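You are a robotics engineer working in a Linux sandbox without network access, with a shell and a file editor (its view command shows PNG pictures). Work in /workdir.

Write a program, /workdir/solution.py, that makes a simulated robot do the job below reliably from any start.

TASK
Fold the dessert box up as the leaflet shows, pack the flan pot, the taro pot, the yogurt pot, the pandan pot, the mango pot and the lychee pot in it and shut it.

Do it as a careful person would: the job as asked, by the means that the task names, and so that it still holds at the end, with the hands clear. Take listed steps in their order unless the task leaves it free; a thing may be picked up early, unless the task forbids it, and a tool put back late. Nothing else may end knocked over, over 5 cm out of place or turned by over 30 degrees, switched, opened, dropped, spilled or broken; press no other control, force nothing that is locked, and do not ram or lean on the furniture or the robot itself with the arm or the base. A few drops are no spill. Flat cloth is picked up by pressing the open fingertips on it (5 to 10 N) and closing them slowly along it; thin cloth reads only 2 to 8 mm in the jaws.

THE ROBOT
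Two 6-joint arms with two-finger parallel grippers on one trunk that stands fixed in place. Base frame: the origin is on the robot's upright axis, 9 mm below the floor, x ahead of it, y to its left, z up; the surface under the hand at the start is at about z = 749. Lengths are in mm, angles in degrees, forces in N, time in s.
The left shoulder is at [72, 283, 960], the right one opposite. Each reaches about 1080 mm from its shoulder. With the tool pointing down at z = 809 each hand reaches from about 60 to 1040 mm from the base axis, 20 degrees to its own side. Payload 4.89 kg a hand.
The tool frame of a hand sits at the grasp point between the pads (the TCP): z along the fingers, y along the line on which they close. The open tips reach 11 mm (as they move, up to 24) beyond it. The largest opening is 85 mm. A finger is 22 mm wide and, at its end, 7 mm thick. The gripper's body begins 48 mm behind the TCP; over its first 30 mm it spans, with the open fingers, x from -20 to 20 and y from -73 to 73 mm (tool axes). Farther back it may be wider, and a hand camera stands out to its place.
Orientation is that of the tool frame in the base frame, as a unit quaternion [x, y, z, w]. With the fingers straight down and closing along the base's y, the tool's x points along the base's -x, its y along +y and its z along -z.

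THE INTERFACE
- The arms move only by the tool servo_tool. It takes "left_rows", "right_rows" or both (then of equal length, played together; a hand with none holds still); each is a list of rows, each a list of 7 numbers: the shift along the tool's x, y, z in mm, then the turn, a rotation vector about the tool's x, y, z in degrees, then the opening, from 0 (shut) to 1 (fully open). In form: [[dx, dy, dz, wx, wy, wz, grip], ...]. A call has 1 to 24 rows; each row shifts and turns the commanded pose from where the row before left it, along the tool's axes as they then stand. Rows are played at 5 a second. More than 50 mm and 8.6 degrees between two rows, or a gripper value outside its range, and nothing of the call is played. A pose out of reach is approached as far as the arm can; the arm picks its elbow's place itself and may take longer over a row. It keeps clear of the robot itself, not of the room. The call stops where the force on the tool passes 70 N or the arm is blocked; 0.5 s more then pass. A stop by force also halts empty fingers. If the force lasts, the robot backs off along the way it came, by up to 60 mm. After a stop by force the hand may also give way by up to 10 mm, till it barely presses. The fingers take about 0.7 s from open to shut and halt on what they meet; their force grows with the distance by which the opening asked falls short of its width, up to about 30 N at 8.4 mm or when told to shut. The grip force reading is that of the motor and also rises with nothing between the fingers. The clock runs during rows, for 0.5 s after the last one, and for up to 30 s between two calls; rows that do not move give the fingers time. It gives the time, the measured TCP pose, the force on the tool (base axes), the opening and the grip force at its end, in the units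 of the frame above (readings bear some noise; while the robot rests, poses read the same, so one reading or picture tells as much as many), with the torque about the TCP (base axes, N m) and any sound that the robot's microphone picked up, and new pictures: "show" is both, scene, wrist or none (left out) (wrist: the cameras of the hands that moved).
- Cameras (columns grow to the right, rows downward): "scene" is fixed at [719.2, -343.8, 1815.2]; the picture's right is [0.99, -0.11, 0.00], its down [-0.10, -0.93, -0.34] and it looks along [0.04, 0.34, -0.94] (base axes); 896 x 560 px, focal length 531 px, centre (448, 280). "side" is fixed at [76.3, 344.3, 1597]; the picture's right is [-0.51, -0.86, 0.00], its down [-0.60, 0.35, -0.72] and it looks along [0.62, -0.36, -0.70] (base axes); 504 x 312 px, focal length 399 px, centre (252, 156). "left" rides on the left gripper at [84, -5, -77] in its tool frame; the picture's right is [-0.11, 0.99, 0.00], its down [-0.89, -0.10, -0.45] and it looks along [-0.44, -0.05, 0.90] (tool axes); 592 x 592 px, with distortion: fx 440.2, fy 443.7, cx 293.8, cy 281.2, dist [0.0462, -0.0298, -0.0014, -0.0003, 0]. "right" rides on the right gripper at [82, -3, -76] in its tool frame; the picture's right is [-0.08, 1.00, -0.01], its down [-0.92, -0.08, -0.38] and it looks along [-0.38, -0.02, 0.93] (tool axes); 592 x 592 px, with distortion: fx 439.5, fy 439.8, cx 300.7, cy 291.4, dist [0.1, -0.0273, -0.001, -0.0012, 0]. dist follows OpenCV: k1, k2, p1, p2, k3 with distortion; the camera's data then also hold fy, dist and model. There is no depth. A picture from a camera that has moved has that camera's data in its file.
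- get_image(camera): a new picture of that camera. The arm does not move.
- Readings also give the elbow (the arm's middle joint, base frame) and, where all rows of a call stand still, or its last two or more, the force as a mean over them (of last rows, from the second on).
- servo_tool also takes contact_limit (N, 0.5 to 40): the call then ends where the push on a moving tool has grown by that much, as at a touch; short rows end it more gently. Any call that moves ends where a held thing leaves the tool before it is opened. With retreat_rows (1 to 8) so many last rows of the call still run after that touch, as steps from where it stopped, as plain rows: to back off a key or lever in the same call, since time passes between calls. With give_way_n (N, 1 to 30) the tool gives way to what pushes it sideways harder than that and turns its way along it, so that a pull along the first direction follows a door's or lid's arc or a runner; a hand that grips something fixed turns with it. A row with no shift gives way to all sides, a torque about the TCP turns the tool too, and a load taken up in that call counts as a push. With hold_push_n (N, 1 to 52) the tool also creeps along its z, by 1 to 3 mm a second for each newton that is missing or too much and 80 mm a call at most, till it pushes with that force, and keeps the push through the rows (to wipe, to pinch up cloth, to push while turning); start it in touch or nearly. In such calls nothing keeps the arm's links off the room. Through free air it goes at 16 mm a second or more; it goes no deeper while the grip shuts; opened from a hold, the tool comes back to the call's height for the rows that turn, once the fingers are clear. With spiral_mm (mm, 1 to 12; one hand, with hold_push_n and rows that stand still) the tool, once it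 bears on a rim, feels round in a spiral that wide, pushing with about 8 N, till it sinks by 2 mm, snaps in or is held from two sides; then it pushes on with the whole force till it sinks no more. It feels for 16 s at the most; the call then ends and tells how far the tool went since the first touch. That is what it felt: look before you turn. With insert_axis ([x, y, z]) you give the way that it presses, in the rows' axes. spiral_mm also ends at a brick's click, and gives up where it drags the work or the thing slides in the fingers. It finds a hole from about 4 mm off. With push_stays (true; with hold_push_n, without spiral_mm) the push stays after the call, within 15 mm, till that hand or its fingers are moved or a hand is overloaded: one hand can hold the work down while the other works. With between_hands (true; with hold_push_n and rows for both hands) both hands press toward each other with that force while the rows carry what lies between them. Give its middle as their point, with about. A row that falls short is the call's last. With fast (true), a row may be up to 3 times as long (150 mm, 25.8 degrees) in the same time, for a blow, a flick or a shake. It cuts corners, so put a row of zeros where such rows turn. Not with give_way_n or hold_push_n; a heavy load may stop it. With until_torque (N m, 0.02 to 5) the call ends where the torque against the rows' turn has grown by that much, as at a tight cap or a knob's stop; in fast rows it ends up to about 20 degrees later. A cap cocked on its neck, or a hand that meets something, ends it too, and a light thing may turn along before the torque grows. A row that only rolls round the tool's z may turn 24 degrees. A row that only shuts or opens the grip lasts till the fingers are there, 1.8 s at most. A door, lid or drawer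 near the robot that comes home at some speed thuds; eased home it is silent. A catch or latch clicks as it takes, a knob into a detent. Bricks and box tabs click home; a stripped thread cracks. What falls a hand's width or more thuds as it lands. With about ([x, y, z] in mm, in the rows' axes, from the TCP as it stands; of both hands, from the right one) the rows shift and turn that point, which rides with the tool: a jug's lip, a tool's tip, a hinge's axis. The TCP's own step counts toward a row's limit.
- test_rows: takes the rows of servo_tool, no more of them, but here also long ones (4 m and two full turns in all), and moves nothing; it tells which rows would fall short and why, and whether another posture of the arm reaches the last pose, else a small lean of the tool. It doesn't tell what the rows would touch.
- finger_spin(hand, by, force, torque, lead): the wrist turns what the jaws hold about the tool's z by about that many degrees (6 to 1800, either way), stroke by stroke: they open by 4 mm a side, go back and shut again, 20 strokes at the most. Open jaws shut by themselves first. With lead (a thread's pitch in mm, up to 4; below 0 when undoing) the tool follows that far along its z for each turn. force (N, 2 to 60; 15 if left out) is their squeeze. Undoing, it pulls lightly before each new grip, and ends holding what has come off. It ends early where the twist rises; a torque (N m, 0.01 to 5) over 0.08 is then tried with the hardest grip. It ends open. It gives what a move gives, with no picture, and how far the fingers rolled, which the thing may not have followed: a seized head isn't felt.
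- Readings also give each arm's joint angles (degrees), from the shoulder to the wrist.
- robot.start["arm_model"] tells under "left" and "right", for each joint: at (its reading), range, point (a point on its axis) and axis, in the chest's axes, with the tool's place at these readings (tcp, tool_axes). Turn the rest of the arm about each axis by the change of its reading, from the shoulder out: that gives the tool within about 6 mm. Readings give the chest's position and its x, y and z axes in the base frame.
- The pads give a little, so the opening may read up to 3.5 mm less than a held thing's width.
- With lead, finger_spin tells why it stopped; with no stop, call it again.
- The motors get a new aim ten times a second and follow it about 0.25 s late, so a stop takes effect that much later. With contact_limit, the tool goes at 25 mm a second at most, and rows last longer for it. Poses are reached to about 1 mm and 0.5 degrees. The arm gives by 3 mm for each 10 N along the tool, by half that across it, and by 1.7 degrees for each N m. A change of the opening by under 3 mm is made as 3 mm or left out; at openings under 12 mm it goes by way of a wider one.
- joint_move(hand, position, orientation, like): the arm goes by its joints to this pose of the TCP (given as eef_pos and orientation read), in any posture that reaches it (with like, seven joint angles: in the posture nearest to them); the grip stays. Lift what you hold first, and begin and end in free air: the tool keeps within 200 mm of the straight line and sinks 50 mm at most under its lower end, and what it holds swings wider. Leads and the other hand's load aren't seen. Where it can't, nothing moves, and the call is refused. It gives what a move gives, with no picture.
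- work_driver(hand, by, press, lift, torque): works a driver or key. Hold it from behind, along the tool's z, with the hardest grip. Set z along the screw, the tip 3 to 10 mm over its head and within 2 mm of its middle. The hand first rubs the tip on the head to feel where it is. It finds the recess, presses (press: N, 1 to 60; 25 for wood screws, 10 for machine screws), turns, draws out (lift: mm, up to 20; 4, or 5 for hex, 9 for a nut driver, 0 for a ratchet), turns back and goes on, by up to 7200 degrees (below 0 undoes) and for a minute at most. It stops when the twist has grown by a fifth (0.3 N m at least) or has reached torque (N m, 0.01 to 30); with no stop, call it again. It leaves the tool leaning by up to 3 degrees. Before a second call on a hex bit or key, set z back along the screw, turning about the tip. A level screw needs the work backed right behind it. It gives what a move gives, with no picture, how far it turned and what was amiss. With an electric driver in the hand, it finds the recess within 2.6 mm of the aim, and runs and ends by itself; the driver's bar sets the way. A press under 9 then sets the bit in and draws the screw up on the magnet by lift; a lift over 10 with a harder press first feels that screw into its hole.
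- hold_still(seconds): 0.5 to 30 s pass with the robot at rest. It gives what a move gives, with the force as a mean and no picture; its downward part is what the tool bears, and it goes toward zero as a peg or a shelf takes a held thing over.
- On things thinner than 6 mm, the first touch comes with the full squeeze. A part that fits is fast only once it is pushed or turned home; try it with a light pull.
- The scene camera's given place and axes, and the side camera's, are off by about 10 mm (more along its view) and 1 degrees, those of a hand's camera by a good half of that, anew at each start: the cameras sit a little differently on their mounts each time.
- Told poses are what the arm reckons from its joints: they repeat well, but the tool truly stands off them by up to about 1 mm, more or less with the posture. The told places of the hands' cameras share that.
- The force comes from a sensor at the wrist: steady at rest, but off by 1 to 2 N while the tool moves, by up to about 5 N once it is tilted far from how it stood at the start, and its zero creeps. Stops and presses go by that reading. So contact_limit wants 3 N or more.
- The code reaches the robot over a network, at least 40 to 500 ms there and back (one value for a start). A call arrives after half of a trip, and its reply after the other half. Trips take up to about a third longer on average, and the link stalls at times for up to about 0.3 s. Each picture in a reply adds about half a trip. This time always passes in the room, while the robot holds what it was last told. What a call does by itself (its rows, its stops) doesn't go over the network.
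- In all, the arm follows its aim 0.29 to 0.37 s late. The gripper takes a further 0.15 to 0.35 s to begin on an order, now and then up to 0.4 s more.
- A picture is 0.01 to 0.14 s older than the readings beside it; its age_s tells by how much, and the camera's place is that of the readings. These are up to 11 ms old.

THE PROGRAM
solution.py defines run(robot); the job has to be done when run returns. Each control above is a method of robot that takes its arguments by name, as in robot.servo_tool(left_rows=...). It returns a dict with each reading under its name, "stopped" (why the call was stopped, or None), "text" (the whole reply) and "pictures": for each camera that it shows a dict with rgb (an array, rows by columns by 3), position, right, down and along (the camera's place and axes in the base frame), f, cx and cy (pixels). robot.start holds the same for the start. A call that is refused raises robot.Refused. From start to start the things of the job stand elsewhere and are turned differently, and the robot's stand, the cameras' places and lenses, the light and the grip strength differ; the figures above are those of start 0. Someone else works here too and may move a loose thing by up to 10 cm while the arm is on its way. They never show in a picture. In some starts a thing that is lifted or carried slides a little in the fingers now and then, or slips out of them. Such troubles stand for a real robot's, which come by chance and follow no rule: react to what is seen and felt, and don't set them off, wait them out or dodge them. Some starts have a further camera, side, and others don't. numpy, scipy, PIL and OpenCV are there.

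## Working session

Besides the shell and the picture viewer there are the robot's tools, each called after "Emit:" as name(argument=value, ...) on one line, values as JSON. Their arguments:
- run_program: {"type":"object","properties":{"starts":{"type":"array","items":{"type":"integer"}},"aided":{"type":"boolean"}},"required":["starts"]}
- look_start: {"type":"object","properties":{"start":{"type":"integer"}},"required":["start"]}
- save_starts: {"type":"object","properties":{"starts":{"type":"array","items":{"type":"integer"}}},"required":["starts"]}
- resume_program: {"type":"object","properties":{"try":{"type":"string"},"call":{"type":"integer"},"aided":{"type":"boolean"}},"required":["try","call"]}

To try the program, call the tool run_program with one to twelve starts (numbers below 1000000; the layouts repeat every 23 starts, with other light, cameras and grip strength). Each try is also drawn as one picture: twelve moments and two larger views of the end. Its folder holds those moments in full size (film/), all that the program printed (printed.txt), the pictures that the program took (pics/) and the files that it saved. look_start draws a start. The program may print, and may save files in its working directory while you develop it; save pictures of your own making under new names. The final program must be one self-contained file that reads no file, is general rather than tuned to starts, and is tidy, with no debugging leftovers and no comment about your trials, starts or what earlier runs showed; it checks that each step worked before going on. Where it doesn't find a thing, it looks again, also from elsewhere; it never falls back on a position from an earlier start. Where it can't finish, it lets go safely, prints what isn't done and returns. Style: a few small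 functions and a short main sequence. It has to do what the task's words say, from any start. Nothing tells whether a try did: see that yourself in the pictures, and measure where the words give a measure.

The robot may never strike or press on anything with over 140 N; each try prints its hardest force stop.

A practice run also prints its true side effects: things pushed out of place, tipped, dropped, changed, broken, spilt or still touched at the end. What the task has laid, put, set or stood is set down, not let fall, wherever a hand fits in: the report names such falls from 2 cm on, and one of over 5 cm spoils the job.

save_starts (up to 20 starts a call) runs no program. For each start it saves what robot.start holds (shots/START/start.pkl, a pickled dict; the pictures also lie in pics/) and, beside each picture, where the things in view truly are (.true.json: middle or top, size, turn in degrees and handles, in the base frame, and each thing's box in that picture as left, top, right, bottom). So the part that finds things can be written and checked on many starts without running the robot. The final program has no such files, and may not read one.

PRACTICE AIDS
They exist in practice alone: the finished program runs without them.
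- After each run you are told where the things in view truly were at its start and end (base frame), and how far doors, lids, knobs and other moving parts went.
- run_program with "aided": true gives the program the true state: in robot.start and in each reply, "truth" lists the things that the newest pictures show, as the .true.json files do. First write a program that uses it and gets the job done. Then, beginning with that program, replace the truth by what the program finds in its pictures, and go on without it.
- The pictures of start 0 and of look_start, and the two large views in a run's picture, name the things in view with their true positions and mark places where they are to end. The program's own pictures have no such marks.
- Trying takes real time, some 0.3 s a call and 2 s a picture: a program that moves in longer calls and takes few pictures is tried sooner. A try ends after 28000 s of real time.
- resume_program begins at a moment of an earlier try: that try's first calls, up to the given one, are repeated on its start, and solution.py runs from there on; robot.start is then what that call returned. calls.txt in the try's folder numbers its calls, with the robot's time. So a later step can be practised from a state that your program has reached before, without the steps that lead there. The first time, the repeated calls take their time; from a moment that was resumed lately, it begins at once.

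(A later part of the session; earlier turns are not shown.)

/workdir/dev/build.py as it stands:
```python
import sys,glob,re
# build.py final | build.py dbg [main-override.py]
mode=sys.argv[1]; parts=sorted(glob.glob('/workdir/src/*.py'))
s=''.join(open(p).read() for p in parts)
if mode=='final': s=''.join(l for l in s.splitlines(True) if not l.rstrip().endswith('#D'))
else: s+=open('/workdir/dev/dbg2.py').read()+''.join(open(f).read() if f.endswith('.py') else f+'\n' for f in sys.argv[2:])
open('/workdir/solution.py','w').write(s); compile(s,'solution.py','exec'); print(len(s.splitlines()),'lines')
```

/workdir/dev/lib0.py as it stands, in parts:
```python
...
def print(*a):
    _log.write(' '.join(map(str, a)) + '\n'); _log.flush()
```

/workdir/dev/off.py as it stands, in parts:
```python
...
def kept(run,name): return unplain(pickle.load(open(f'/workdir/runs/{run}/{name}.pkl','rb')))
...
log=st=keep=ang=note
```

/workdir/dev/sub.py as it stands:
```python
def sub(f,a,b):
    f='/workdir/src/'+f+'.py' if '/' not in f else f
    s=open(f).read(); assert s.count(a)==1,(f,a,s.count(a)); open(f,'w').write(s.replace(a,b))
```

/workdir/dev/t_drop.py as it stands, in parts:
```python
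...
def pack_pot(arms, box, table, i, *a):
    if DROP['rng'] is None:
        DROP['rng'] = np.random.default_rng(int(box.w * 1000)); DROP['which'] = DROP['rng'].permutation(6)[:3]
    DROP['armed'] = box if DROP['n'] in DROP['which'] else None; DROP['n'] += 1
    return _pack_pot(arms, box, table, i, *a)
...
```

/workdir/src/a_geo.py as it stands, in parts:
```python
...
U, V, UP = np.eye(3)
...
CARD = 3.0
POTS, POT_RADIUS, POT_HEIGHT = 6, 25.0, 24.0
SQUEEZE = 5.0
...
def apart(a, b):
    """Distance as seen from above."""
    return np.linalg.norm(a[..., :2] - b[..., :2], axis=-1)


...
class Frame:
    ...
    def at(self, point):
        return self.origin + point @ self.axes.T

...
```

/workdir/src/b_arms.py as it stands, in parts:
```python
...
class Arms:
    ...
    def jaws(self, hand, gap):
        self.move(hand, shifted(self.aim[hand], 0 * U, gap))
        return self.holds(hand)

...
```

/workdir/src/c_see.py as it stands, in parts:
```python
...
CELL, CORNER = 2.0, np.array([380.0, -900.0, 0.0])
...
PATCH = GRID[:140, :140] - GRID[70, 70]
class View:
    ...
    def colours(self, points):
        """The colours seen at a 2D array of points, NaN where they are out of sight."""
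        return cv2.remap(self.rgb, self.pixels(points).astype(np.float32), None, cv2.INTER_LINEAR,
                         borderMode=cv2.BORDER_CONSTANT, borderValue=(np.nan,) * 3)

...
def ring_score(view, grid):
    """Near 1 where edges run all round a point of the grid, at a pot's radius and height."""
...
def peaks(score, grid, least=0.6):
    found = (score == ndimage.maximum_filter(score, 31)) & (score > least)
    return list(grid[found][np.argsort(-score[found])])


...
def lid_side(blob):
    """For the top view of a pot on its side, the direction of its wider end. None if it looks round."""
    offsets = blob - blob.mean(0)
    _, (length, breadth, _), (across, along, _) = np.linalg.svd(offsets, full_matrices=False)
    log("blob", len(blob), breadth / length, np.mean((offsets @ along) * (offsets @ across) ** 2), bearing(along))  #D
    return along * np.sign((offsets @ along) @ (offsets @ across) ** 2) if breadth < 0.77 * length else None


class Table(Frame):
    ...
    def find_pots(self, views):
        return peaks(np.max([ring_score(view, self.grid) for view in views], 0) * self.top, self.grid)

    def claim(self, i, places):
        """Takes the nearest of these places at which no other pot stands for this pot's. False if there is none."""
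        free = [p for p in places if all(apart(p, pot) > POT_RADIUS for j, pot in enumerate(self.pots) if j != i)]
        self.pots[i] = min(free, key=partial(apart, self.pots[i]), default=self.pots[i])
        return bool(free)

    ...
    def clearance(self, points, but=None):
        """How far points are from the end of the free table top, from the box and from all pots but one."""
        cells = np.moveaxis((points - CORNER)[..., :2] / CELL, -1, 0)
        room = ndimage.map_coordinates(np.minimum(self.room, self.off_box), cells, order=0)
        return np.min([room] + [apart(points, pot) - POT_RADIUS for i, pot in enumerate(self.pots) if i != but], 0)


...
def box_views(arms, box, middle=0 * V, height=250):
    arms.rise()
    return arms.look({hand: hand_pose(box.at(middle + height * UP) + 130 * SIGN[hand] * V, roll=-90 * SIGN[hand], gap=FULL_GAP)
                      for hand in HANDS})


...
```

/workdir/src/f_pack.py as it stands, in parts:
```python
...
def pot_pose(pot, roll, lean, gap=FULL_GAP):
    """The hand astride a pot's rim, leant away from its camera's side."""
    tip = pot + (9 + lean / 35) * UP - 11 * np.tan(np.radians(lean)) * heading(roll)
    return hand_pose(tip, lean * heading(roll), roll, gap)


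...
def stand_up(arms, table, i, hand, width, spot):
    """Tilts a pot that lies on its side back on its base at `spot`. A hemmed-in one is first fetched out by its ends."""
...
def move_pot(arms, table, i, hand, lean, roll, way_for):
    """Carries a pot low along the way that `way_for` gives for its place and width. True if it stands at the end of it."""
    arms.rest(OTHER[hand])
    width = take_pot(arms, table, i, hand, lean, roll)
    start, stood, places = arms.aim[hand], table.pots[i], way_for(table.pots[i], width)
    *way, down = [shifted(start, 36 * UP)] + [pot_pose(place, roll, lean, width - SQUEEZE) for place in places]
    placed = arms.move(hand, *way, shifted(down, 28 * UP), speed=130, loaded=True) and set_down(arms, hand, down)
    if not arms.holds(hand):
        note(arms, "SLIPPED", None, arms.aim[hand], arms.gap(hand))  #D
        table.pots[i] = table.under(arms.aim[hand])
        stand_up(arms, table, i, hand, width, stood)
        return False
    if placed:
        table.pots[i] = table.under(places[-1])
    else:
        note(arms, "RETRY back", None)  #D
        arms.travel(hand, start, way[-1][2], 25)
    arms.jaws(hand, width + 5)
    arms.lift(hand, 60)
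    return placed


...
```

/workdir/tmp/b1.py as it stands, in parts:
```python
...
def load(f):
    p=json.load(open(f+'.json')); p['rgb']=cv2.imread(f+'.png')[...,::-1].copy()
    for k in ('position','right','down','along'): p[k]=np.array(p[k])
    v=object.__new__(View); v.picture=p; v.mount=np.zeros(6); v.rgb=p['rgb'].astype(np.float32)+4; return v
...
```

```bash
cd /workdir
for d in runs/050_*; do echo -n "$(basename $d): "; awk '/ ear /{e=1} e&&/locate/{print; exit}' $d/log.txt | sed 's/.*TRUE//' | cut -c1-120; done; for s in 108 99 117 123 95; do echo == $s; awk '/DROPPED/{e=1} e' runs/050_start$s/log.txt | grep -v -E "locate|^$|>>" | sed 's/stopped in.*//; s/^#\([0-9]*\) t[0-9]*/\1/' | cut -c1-150 | uniq -f1 | tail -14; done
```

```text
050_start108:  [-0.2 -0.3] 0.05 1.00 [0.2 2.1 0. ]
050_start117:  [ 0.2 -0.7] 0.07 0.78 [0.2 2.3 0. ]
050_start119:  [ 0.6 -0.5] -0.11 0.91 [-0.   1.7  0. ]
050_start123:  [ 0.7 -0.5] -0.06 0.99 [-0.9  2.4  0. ]
050_start125:  [2.5 1.1] -0.36 0.71 [-1.3  2.5  0. ]
050_start62:  [ 0.7 -1. ] 0.08 0.95 [-0.1  1.5  0. ]
050_start95:  [-0.1  0.4] -0.10 0.95 [0.  3.3 0. ]
050_start99:  [-0.8  0.1] 0.43 0.94 [0.4 4.9 0. ]
== 108
335 put [-0.6 -2.   0.6] [ 0.7 -0.4  0.5] 43.60 None
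343 took 3 r [ 884.4 -467.7] 0.83 roll 125 w 45.59 44.40 11.00
345 put [-1.4 -2.3  2.4] [1.3 1.2 1.3] 44.40 
354 took 1 l [804.3 243.6] 0.79 roll 215 w 45.63 44.00 9.80
356 put [ 0.2  0.1 -0.9] [-0.3  0.9  2.1] 44.00 None
364 took 0 l [889.3 204.6] 0.47 roll 260 w 45.63 44.00 10.90
DROPPED 6 [55.  31.9 73. ] flan[-5.  28.2 14.7]/0 taro[52.6 29.6 14.7]/0 yogu[-54.2  30.5  14.7]/0 pand[-53.5 -18.2  14.7]/0 mang[ 51.7 -21.4  14.7]/0
368 SLIPPED [652.1 -33.2 800.1  14.2 -20.6 -55.3  40.6] 40.80
ring 0.85 0
382 pot missed 0 [653.2 -37.2 733.3] 60.40
401 pot missed 0 [666.  -28.  733.3] 84.40
422 pot missed 0 [666.  -30.  733.3] 84.40
441 pot missed 0 [666.  -28.  733.3] 84.40
448 pot missed 0 [664.9 -31.8 733.3] 60.80
== 99
DROPPED 3 [-56.8  31.7  55.6] flan[-52.5  28.9  14. ]/0 taro[ -0.1 -20.7  14. ]/0 pand[ 0.5 25.4 14. ]/0
324 SLIPPED [629.2 -88.2 784.7  17.8  17.5  44.5  40.1] 40.00
ring 0.77 0
338 took 1 r [631.6 -83.4] 2.13 roll 45 w 45.90 45.10 21.20
340 put [ 0.6 -0.8 -1.9] [ 0.2 -0.9  0.1] 45.10 None
348 took 0 r [ 875.9 -324. ] 1.49 roll 135 w 45.16 43.50 16.20
DROPPED 4 [-56.8 -23.7  70.4] flan[-54.4  27.7  14. ]/0 taro[  0.  -20.9  14. ]/0 pand[ 0.6 25.1 14. ]/0 lych[-52.  -20.3  14. ]/0
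352 SLIPPED [684.4 -88.8 799.6 -17.5  17.8 134.5  40.2] 40.30
ring 0.72 0
367 pot missed 0 [680.4 -84.1 734. ] 60.00
373 pot missed 0 [682.8 -84.2 734. ] 60.00
379 pot missed 0 [682.7 -84.2 734. ] 60.00
385 pot missed 0 [682.8 -84.2 734. ] 60.00
391 pot missed 0 [682.9 -84.  734. ] 60.00
== 117
DROPPED 2 [-48.9  14.3  77.2] mang[  1.2 -20.5  14.4]/0 lych[-53.5  11.9  14.4]/0
306 SLIPPED [662.9  36.9 820.7   0.    0.   14.1  40. ] 40.50
ring 0.68 0
333 pot missed 5 [678.   10.  733.6] 85.30
371 pot missed 5 [678.    8.  733.6] 85.30
390 pot missed 5 [678.   10.  733.6] 85.30
== 123
327 RETRY back
342 took 2 r [ 700.3 -103.4] 0.70 roll 50 w 50.70 50.40 20.80
344 put [-0.2 -0.3 -2.6] [-0.3  0.5  0.3] 50.40 None
352 took 0 r [ 757.6 -396.3] 0.76 roll 135 w 49.92 48.50 14.70
354 put [ 0.9 -0.2  1.4] [-0.8  0.3  3.7] 48.50 
363 took 4 l [765.4 305.9] 0.46 roll 225 w 50.28 48.70 12.60
DROPPED 5 [ 61.9 -26.3  79.4] flan[-58.9  31.4  13.6]/0 taro[-1.8 28.4 13.6]/0 yogu[ 71.1 -23.   13.6]/0 mang[-58.  -23.6  13.6]/0 lych[ -1.  -22.6  1
367 SLIPPED [ 752.9   21.7  806.5  -18.3  -17.  -137.    45.3] 46.10
ring 0.89 0
383 pot missed 4 [750.6  31.5 736.4] 70.80
386 pot missed 4 [724.6  23.5 736.4] 85.20
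392 pot missed 4 [724.7  24.6 736.4] 63.60
400 pot missed 4 [725.8  23.1 736.4] 70.10
403 pot missed 4 [749.8   5.1 736.4] 85.20
== 95
DROPPED 3 [-58.6  33.7  70.3] taro[ 5.  29.7 14. ]/0 pand[-37.4  22.4  27. ]/139 lych[ -0.1 -22.9  14. ]/0
326 SLIPPED [697.2 -96.  797.5  20.4  14.4  35.2  44.1] 44.90
ring 0.84 284
337 pot missed 3 [713.2 -76.  732. ] 83.50
343 pot missed 3 [713.1 -75.3 732. ] 67.60
349 pot missed 3 [713.2 -75.7 732. ] 68.30
355 pot missed 3 [713.2 -75.7 732. ] 67.20
361 pot missed 3 [713.2 -76.  732. ] 67.20
```

```bash
cd /workdir && ls runs/046_start92/pics | tail -22 | tr '\n' ' '; cat $(ls runs/046_start92/pics/*.json | tail -1) | tr -d ' \n' | cut -c1-600; echo; tail -22 runs/046_start92/log.txt | cut -c1-130; python3 -c "
import pickle
r=pickle.load(open('/workdir/runs/046_start92/returns.pkl','rb')); print({k:len(v) for k,v in r.items()})"
```

```text
375_left.json 375_left.png 385_left.json 385_left.png 396_left.json 396_left.png 397_right.json 397_right.png 399_left.json 399_left.png 400_right.json 400_right.png 425_left.json 425_left.png 426_right.json 426_right.png 428_left.json 428_left.png 429_right.json 429_right.png 433_left.json 433_left.png {"position":[427.9,-69.7,984.5],"right":[-0.1523,0.9882,-0.0172],"down":[0.6976,0.1198,0.7064],"along":[0.7002,0.0956,-0.7076],"f":490.4,"cx":292.6,"cy":290.5,"fy":491.3,"dist":[0.0938,-0.0117,0.0002,-0.0006,0],"model":"radial","age_s":0.018}

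#281 t676 pot missed 4 [636.  426.  749.9] 83.30
#287 t689 took 4 l [634.1 424.9] 724.00 roll 10 w 47.72 44.10 12.80
#289 t696 put [ 0.3  0.3 -0.9] [ 0.1 -0.1  1.9] 44.10 None
#298 t715 took 5 r [ 804. -396.] -356.00 roll 10 w 46.91 43.80 21.00
#300 t722 put [-0.6 -0.1  0.5] [-1.4 -0.9  3.4] 44.10 None
#308 t736 took 2 r [ 724.5 -355.2] 782.00 roll 55 w 46.88 47.20 39.70
#310 t742 put [-0.7 -0.5 -1.3] [-0.8 -1.4  3.6] 47.20 None
#318 t757 took 0 r [ 883.5 -348.9] 883.53 roll 145 w 46.77 44.40 19.30
#320 t764 put [-0.3 -0.3  0.1] [ 1.1  0.4 -0.2] 44.40 stopped in row 6 (right hand): the force on the tool changed by as much as w
#329 t784 took 3 l [585.7 251.3] 472.00 roll 185 w 46.90 43.80 15.70
#331 t791 put [ 0.  -0.1  0.3] [-1.2 -0.7  3.3] 44.10 None
#339 t806 took 1 l [781.6 471.1] -79.90 roll 325 w 46.96 44.40 17.30
#341 t814 put [-0.4  0.3 -1.9] [ 0.2 -0.2  1.3] 44.40 None

#350 t824 locate [686.3 -29.3 749.9] 99.45 [106.2  74.1  52.3] 0.96 [-0.  -0.2  0. ]
#356 t844 110 l [ 75.4 -70.8  39.8] e[-0.8 -0.1 -0.5] F[-1.2 -0.9 -0.4] g9.4 r [ -0.4  21.2 135.5] e[-0.4  1.3  0.7] F[-1.   0.7 -
#362 t853 fork r [ 0.6 47.5 65.7] e[0.6 1.1 1.3] F[-1.4  0.3  0.5] g75.2
#364 t861 guide l [ -0.2 -67.6  89.5] e[-0.2  0.3 -0.2] F[-0.8 -3.7  0.6] g0.0 r [ 0.8 47.7 65.4] e[0.8 1.3 1. ] F[-0.7  0.9 -1.2]
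#366 t866 in l [ -0.5 -68.2  56.1] e[-0.5  0.4 -1.2] F[ 0.1 -3.9 -1.1] g0.0 r [ 0.1 43.5 58.1] e[0.1 0.9 3.1] F[-0.2  2.6  4.1] g7
#368 t870 close r [ 0.4 42.9 47. ] e[0.4 1.  0.7] F[-0.8  0.3  2.2] g67.2
#375 t881 locate [686.4 -28.5 749.9] 99.36 [106.2  74.1  52.3] 0.96 [ 0.8 -0.2  0. ]
#381 t891 shut [1.  1.  1.  1.  1.  1.  1.5 1.  1.  1.5 nan 1.  1.  1.  1.  0.5 1.  1.  1.  1.  1.  0.5]
{'measure': 1, 'move_pot': 9, 'locate': 8}
```

```bash
cd /workdir && cat >> dev/off.py <<'E'
import json
def pic_view(f):
    p={k:(np.array(v) if isinstance(v,list) else v) for k,v in json.load(open(f[:-4]+'.json')).items()}
    p['rgb']=cv2.imread(f)[...,::-1].copy(); v=object.__new__(View)
    v.picture,v.hand,v.mount,v.rgb=p,f[:-4].split('_')[-1],np.zeros(6),p['rgb'].astype(np.float32)+4
    return v
def hand_pics(run):
    return sorted((f for f in glob.glob(f'/workdir/runs/{run}/pics/*.png') if f.endswith(('left.png','right.png'))),key=lambda f:int(os.path.basename(f).split('_')[0]))
E
cat > tmp/t31.py <<'E'
exec(open('/workdir/dev/off.py').read())
def ring3(view, grid):
    shade = np.log(view.colours(grid + POT_HEIGHT * UP) + 20)
    slope = sum(k * ndimage.gaussian_filter(shade, (1,1,0), order, truncate=2) for k, order in ((1, (1, 0,0)), (1j, (0, 1,0))))
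    slope=np.nan_to_num(slope)
    edges = np.mean(slope ** 2,-1) / (np.mean(abs(slope) ** 2,-1) + EPS ** 2)
    offset = CELL * np.add.outer(np.arange(-16, 17), 1j * np.arange(-16, 17))
    ring = np.clip(4 - abs(abs(offset) - POT_RADIUS + 1), 0, 1)
    return fftconvolve(edges, ring / ring.sum() * np.exp(-2j * np.angle(offset)), "same").real
for d in sorted(glob.glob('/workdir/runs/04[156]_start*')):
    run=os.path.basename(d)
    if not os.path.exists(d+'/shutbox.pkl'): continue
    box=kept(run,'shutbox'); grid=box.at(CARD*UP)+PATCH
    mounts=pickle.load(open(d+'/marks.pkl','rb'))[-1][4]
    vs=[pic_view(f) for f in hand_pics(run)[-22:]]
    vs=[v for v in vs if v.picture['position'][2]>box.origin[2]+315]
    for v in vs: v.mount=mounts[v.hand]
    out=[]
    for pair in (vs[-8:-6],vs[-2:]):
      for fn,EPS in ((ring_score,0),(ring3,0.012)):
        sc=np.max([fn(v,grid) for v in pair],0); pk=np.sort(sc[sc==ndimage.maximum_filter(sc,31)])[::-1]
        out.append(f"{pk[5]:.2f}/{pk[6]:.2f}" if pair[0] is vs[-8] else f"{pk[0]:.2f}")
    print(run,*out)
E
python3 tmp/t31.py
```

```text
041_start1 0.79/0.31 0.81/0.32 0.29 0.30
041_start13 0.83/0.41 0.85/0.40 0.30 0.33
041_start15 0.75/0.33 0.79/0.34 0.34 0.36
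041_start2 0.71/0.35 0.71/0.39 0.33 0.35
041_start4 0.79/0.33 0.80/0.31 0.27 0.31
041_start7 0.67/0.31 0.69/0.31 0.34 0.36
041_start8 0.88/0.29 0.93/0.29 0.29 0.33
045_start19 0.85/0.42 0.87/0.42 0.30 0.33
045_start55 0.71/0.33 0.76/0.33 0.30 0.33
045_start56 0.68/0.32 0.72/0.30 0.30 0.34
045_start57 0.65/0.28 0.67/0.32 0.28 0.31
045_start58 0.68/0.31 0.70/0.31 0.28 0.30
045_start63 0.78/0.32 0.85/0.30 0.31 0.35
045_start64 0.78/0.32 0.82/0.34 0.30 0.36
045_start66 0.78/0.29 0.80/0.30 0.31 0.33
045_start67 0.83/0.25 0.90/0.32 0.27 0.31
046_start101 0.74/0.28 0.80/0.28 0.28 0.30
046_start106 0.73/0.27 0.78/0.33 0.30 0.35
046_start111 0.78/0.36 0.81/0.35 0.34 0.35
046_start113 0.81/0.30 0.87/0.33 0.27 0.29
046_start114 0.83/0.27 0.89/0.31 0.27 0.30
046_start92 0.70/0.24 0.70/0.26 0.30 0.31
046_start93 0.80/0.25 0.85/0.32 0.28 0.32
046_start95 0.87/0.37 0.91/0.43 0.29 0.33
046_start97 0.73/0.28 0.79/0.31 0.28 0.31
046_start98 0.81/0.21 0.86/0.37 0.31 0.34
046_start99 0.66/0.32 0.70/0.34 0.30 0.33
```

```bash
cd /workdir && sed -n '/^def follow_pot/,/^def set_down/p' src/f_pack.py; grep -n "def pots_in" -A3 src/f_pack.py
```

```text
def follow_pot(arms, table, i, view):
    """Updates a pot's place from this view, or else from a new survey. True if it stood where it was thought to."""
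    was, around = table.pots[i], table.pots[i] + PATCH
    if table.claim(i, peaks(ring_score(view, around), around)):
        return apart(table.pots[i], was) < 10
    need(table.claim(i, table.find_pots(survey(arms))), "a pot was lost from sight")
    return False


def take_pot(arms, table, i, hand, lean, wanted):
    """Looks at the pot from close by and grips it. Gives its width."""
    for _ in range(5):
        roll = freest_roll(table, i, hand, lean, wanted)
        astride = pot_pose(table.pots[i], roll, lean)
        back = -pointing(astride)
        arms.travel(hand, shifted(astride, 50 * back), table.origin[2] + 110)
        view, = arms.look({hand: arms.aim[hand]})
        if follow_pot(arms, table, i, view):
            table.pots[i], width = fit_rim(view, table.pots[i])
            astride = pot_pose(table.pots[i], roll, lean, width + 14)
            arms.move(hand, shifted(astride, 30 * back))
            if arms.move(hand, astride, speed=25, contact_limit=8) and arms.jaws(hand, width - SQUEEZE):
                note(arms, f"took {i} {hand[0]}", None, table.pots[i][:2], pot_errors(arms, table)[i], "roll", roll, "w", width, arms.gap(hand), arms.reply[hand + "_finger_force"])  #D
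                return width
            arms.jaws(hand, width + 14)
        note(arms, "pot missed", None, i, table.pots[i], arms.gap(hand))  #D
    raise Trouble("a pot could not be gripped")


def find_fallen(arms, table, i, hand):
    """Looks straight down on a pot that has slipped. Gives the way its lid faces if it lies on its side."""
    arms.rise()
    for height in (150, 20, 20):
        around, above = table.pots[i] + PATCH, pot_pose(table.pots[i], sideways(hand, table.pots[i]), 25)
        view, = arms.look({hand: shifted(above, height * UP - 95 * pointing(above))})
        blob = light_blob(view, around, table.clearance(around, i) > 4)
        keep(arms, **{f"blob{arms.robot.n}": [view, around, table.clearance(around, i) > 4]})  #D
        log("ring", ring_score(view, around).max(), len(blob))  #D
        if table.claim(i, peaks(ring_score(view, around), around, 0.7)) or not len(blob):
            return None
        table.pots[i] = blob.mean(0)
    return lid_side(blob)


def stand_up(arms, table, i, hand, width, spot):
    """Tilts a pot that lies on its side back on its base at `spot`. A hemmed-in one is first fetched out by its ends."""
    for _ in range(3):
        lid = find_fallen(arms, table, i, hand)
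        if lid is None:
            return
        free = table.clearance(table.pots[i] + 42 * np.cross(lid, [UP, -UP]), i).min() > 0
        size, spin, lean, way = (width, 0, 42, sideways(hand, spot)) if free else (width / 2, 90, 0, bearing(-lid))
        astride = min((hand_pose(table.pots[i] + 7 * free * lid + 12 * UP, roll=bearing(lid) + spin + flip, gap=size + 18)
                       for flip in (0, 180)), key=lambda pose: abs(wrist_of(hand, pose)[1]))
        need(arms.travel(hand, astride, table.origin[2] + 115, 55), "a fallen pot could not be gripped")
        arms.jaws(hand, size - SQUEEZE)
        note(arms, "LYING", None, table.pots[i], bearing(lid), free, arms.gap(hand), arms.reply[hand + "_finger_force"])  #D
        tip, roll = spot + lean * (UP / 6 - heading(way) / 2) + 11 * UP, astride[5] + way - bearing(-lid)
        arms.travel(hand, hand_pose(tip, lean * heading(way), roll, size - SQUEEZE), table.origin[2] + 55, 25)
        arms.jaws(hand, size + 18)
        arms.lift(hand, 60)
        table.pots[i] = spot


def set_down(arms, hand, down):
145:def pots_in(arms, box):
146-    grid = box.at(CARD * UP) + PATCH
147-    return peaks(np.max([ring_score(view, grid) for view in box_views(arms, box)], 0), grid)
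148-
```

```bash
cd /workdir && cat > tmp/t32.py <<'E'
exec(open('/workdir/dev/off.py').read())
out=[]
for d in sorted(glob.glob('/workdir/runs/04[156]_start*')+glob.glob('/workdir/runs/050_start1[12]*')):
    run=os.path.basename(d)
    views,table=kept(run,'views'),kept(run,'table')
    sc=np.max([ring_score(v,table.grid) for v in views],0)*table.top; pk=np.sort(sc[sc==ndimage.maximum_filter(sc,31)])[::-1]
    out.append(f"{run[9:]}:{pk[5]:.2f}/{pk[6]:.2f}")
print(*out)
E
python3 tmp/t32.py
```

```text
1:0.86/0.51 13:0.93/0.54 15:0.92/0.53 19:0.95/0.51 2:0.91/0.49 4:0.91/0.53 7:0.94/0.51 8:0.93/0.46 19:0.95/0.51 55:0.87/0.43 56:0.87/0.52 57:0.93/0.53 58:0.93/0.53 60:0.93/0.50 62:0.90/0.52 63:0.91/0.53 64:0.95/0.52 66:0.89/0.47 67:0.88/0.54 68:0.90/0.54 101:0.94/0.41 106:0.93/0.52 108:0.94/0.53 111:0.94/0.51 113:0.89/0.52 114:0.86/0.49 92:0.91/0.52 93:0.84/0.49 95:0.83/0.54 97:0.92/0.48 98:0.95/0.56 99:0.94/0.53 117:0.87/0.45 119:0.88/0.55 123:0.94/0.49 125:0.85/0.52
```

```bash
cd /workdir && python3 - <<'E'
exec(open('dev/sub.py').read())
sub('c_see','0) * self.top, self.grid)','0) * self.top, self.grid, 0.66)')
sub('f_pack','for view in box_views(arms, box)], 0), grid)','for view in box_views(arms, box)], 0), grid, 0.52)')
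sub('f_pack','''        if table.claim(i, peaks(ring_score(view, around), around, 0.7)) or not len(blob):
            return None
        table.pots[i] = blob.mean(0)
    return lid_side(blob)''','''        lies = not table.claim(i, peaks(ring_score(view, around), around)) and len(blob)
        if lies:
            table.pots[i] = blob.mean(0)
    return lid_side(blob) if lies else None''')
sub('f_pack','''            astride = pot_pose(table.pots[i], roll, lean, width + 14)
''','''            astride = pot_pose(table.pots[i], roll, lean, width + (14 if table.clearance(table.pots[i:i + 1], i) > 42 else 8))
''')
sub('f_pack','arms.jaws(hand, width + 14)','arms.jaws(hand, astride[6])')
sub('f_pack','''        stand_up(arms, table, i, hand, width, stood)
        return False
''','''        stand_up(arms, table, i, hand, width, stood)
        return apart(table.pots[i], places[-1]) < 7
''')
sub('f_pack','table.clearance(table.pots[i:i + 1], i) > 42','table.clearance(table.pots[i][None], i) > 42')
E
sed -i "s/permutation(6)\[:3\]/permutation(6)[:4]/" dev/t_drop.py; grep -n "locate" runs/050_start99/log.txt | sed -n 5,6p | cut -c1-60;  grep -n "locate" runs/050_start117/log.txt | sed -n 5,6p | cut -c1-60
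```

```text
57:#228 t554 locate [788.4 -32.2 734. ] 89.58 [105.8  80.2  
68:#274 t700 locate [661.3 -31.9 734. ] 89.50 [105.8  80.2  
54:#221 t532 locate [806.   98.6 733.6] 104.16 [106.   79.7 
59:#239 t580 locate [807.1  97.9 733.6] 104.37 [106.   79.7 
```

```bash
cd /workdir && python3 dev/build.py dbg && cat dev/sum.py
```

```text
1248 lines
import sys,glob,re,os
# sum.py [run] : compact summary of a run's logs
n=sys.argv[1] if len(sys.argv)>1 else sorted(os.listdir('/workdir/runs'))[-1][:3]
for d in sorted(glob.glob(f'/workdir/runs/{n}_*'),key=lambda d:int(d.split('start')[1])):
    L=open(d+'/log.txt').read().split('\n'); P=open(d+'/printed.txt').read().strip().split('\n')
    def g(pat): return ' '.join(m.group(1) for l in L for m in [re.search(pat,l)] if m)
    print('==',d[-12:].split('/')[-1],'| loc',g(r' locate .* (\d\.\d\d) \['),'| sweep',g(r' sweep (\d+)'),'| sq',g(r'squeeze .*g(\d\.\d|1\d\.\d)\b'),'|',g(r'ANG in (.*?) \|').replace('=',''),'|',g(r'ANG let go (.*?) \|').replace('=',''))
    for l in L:
        if re.search(r'SLIP|missed|RETRY|LYING|STRAY',l) or ('>>' in l and not re.search('left the tool|click|contact|touch',l)): print('  ',l[:170])
    if any('Not done' in p or 'Error' in p for p in P):
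        for l in L[-7:]: print('     ',l[:210])
        print('\n'.join(P[-3:]))
```

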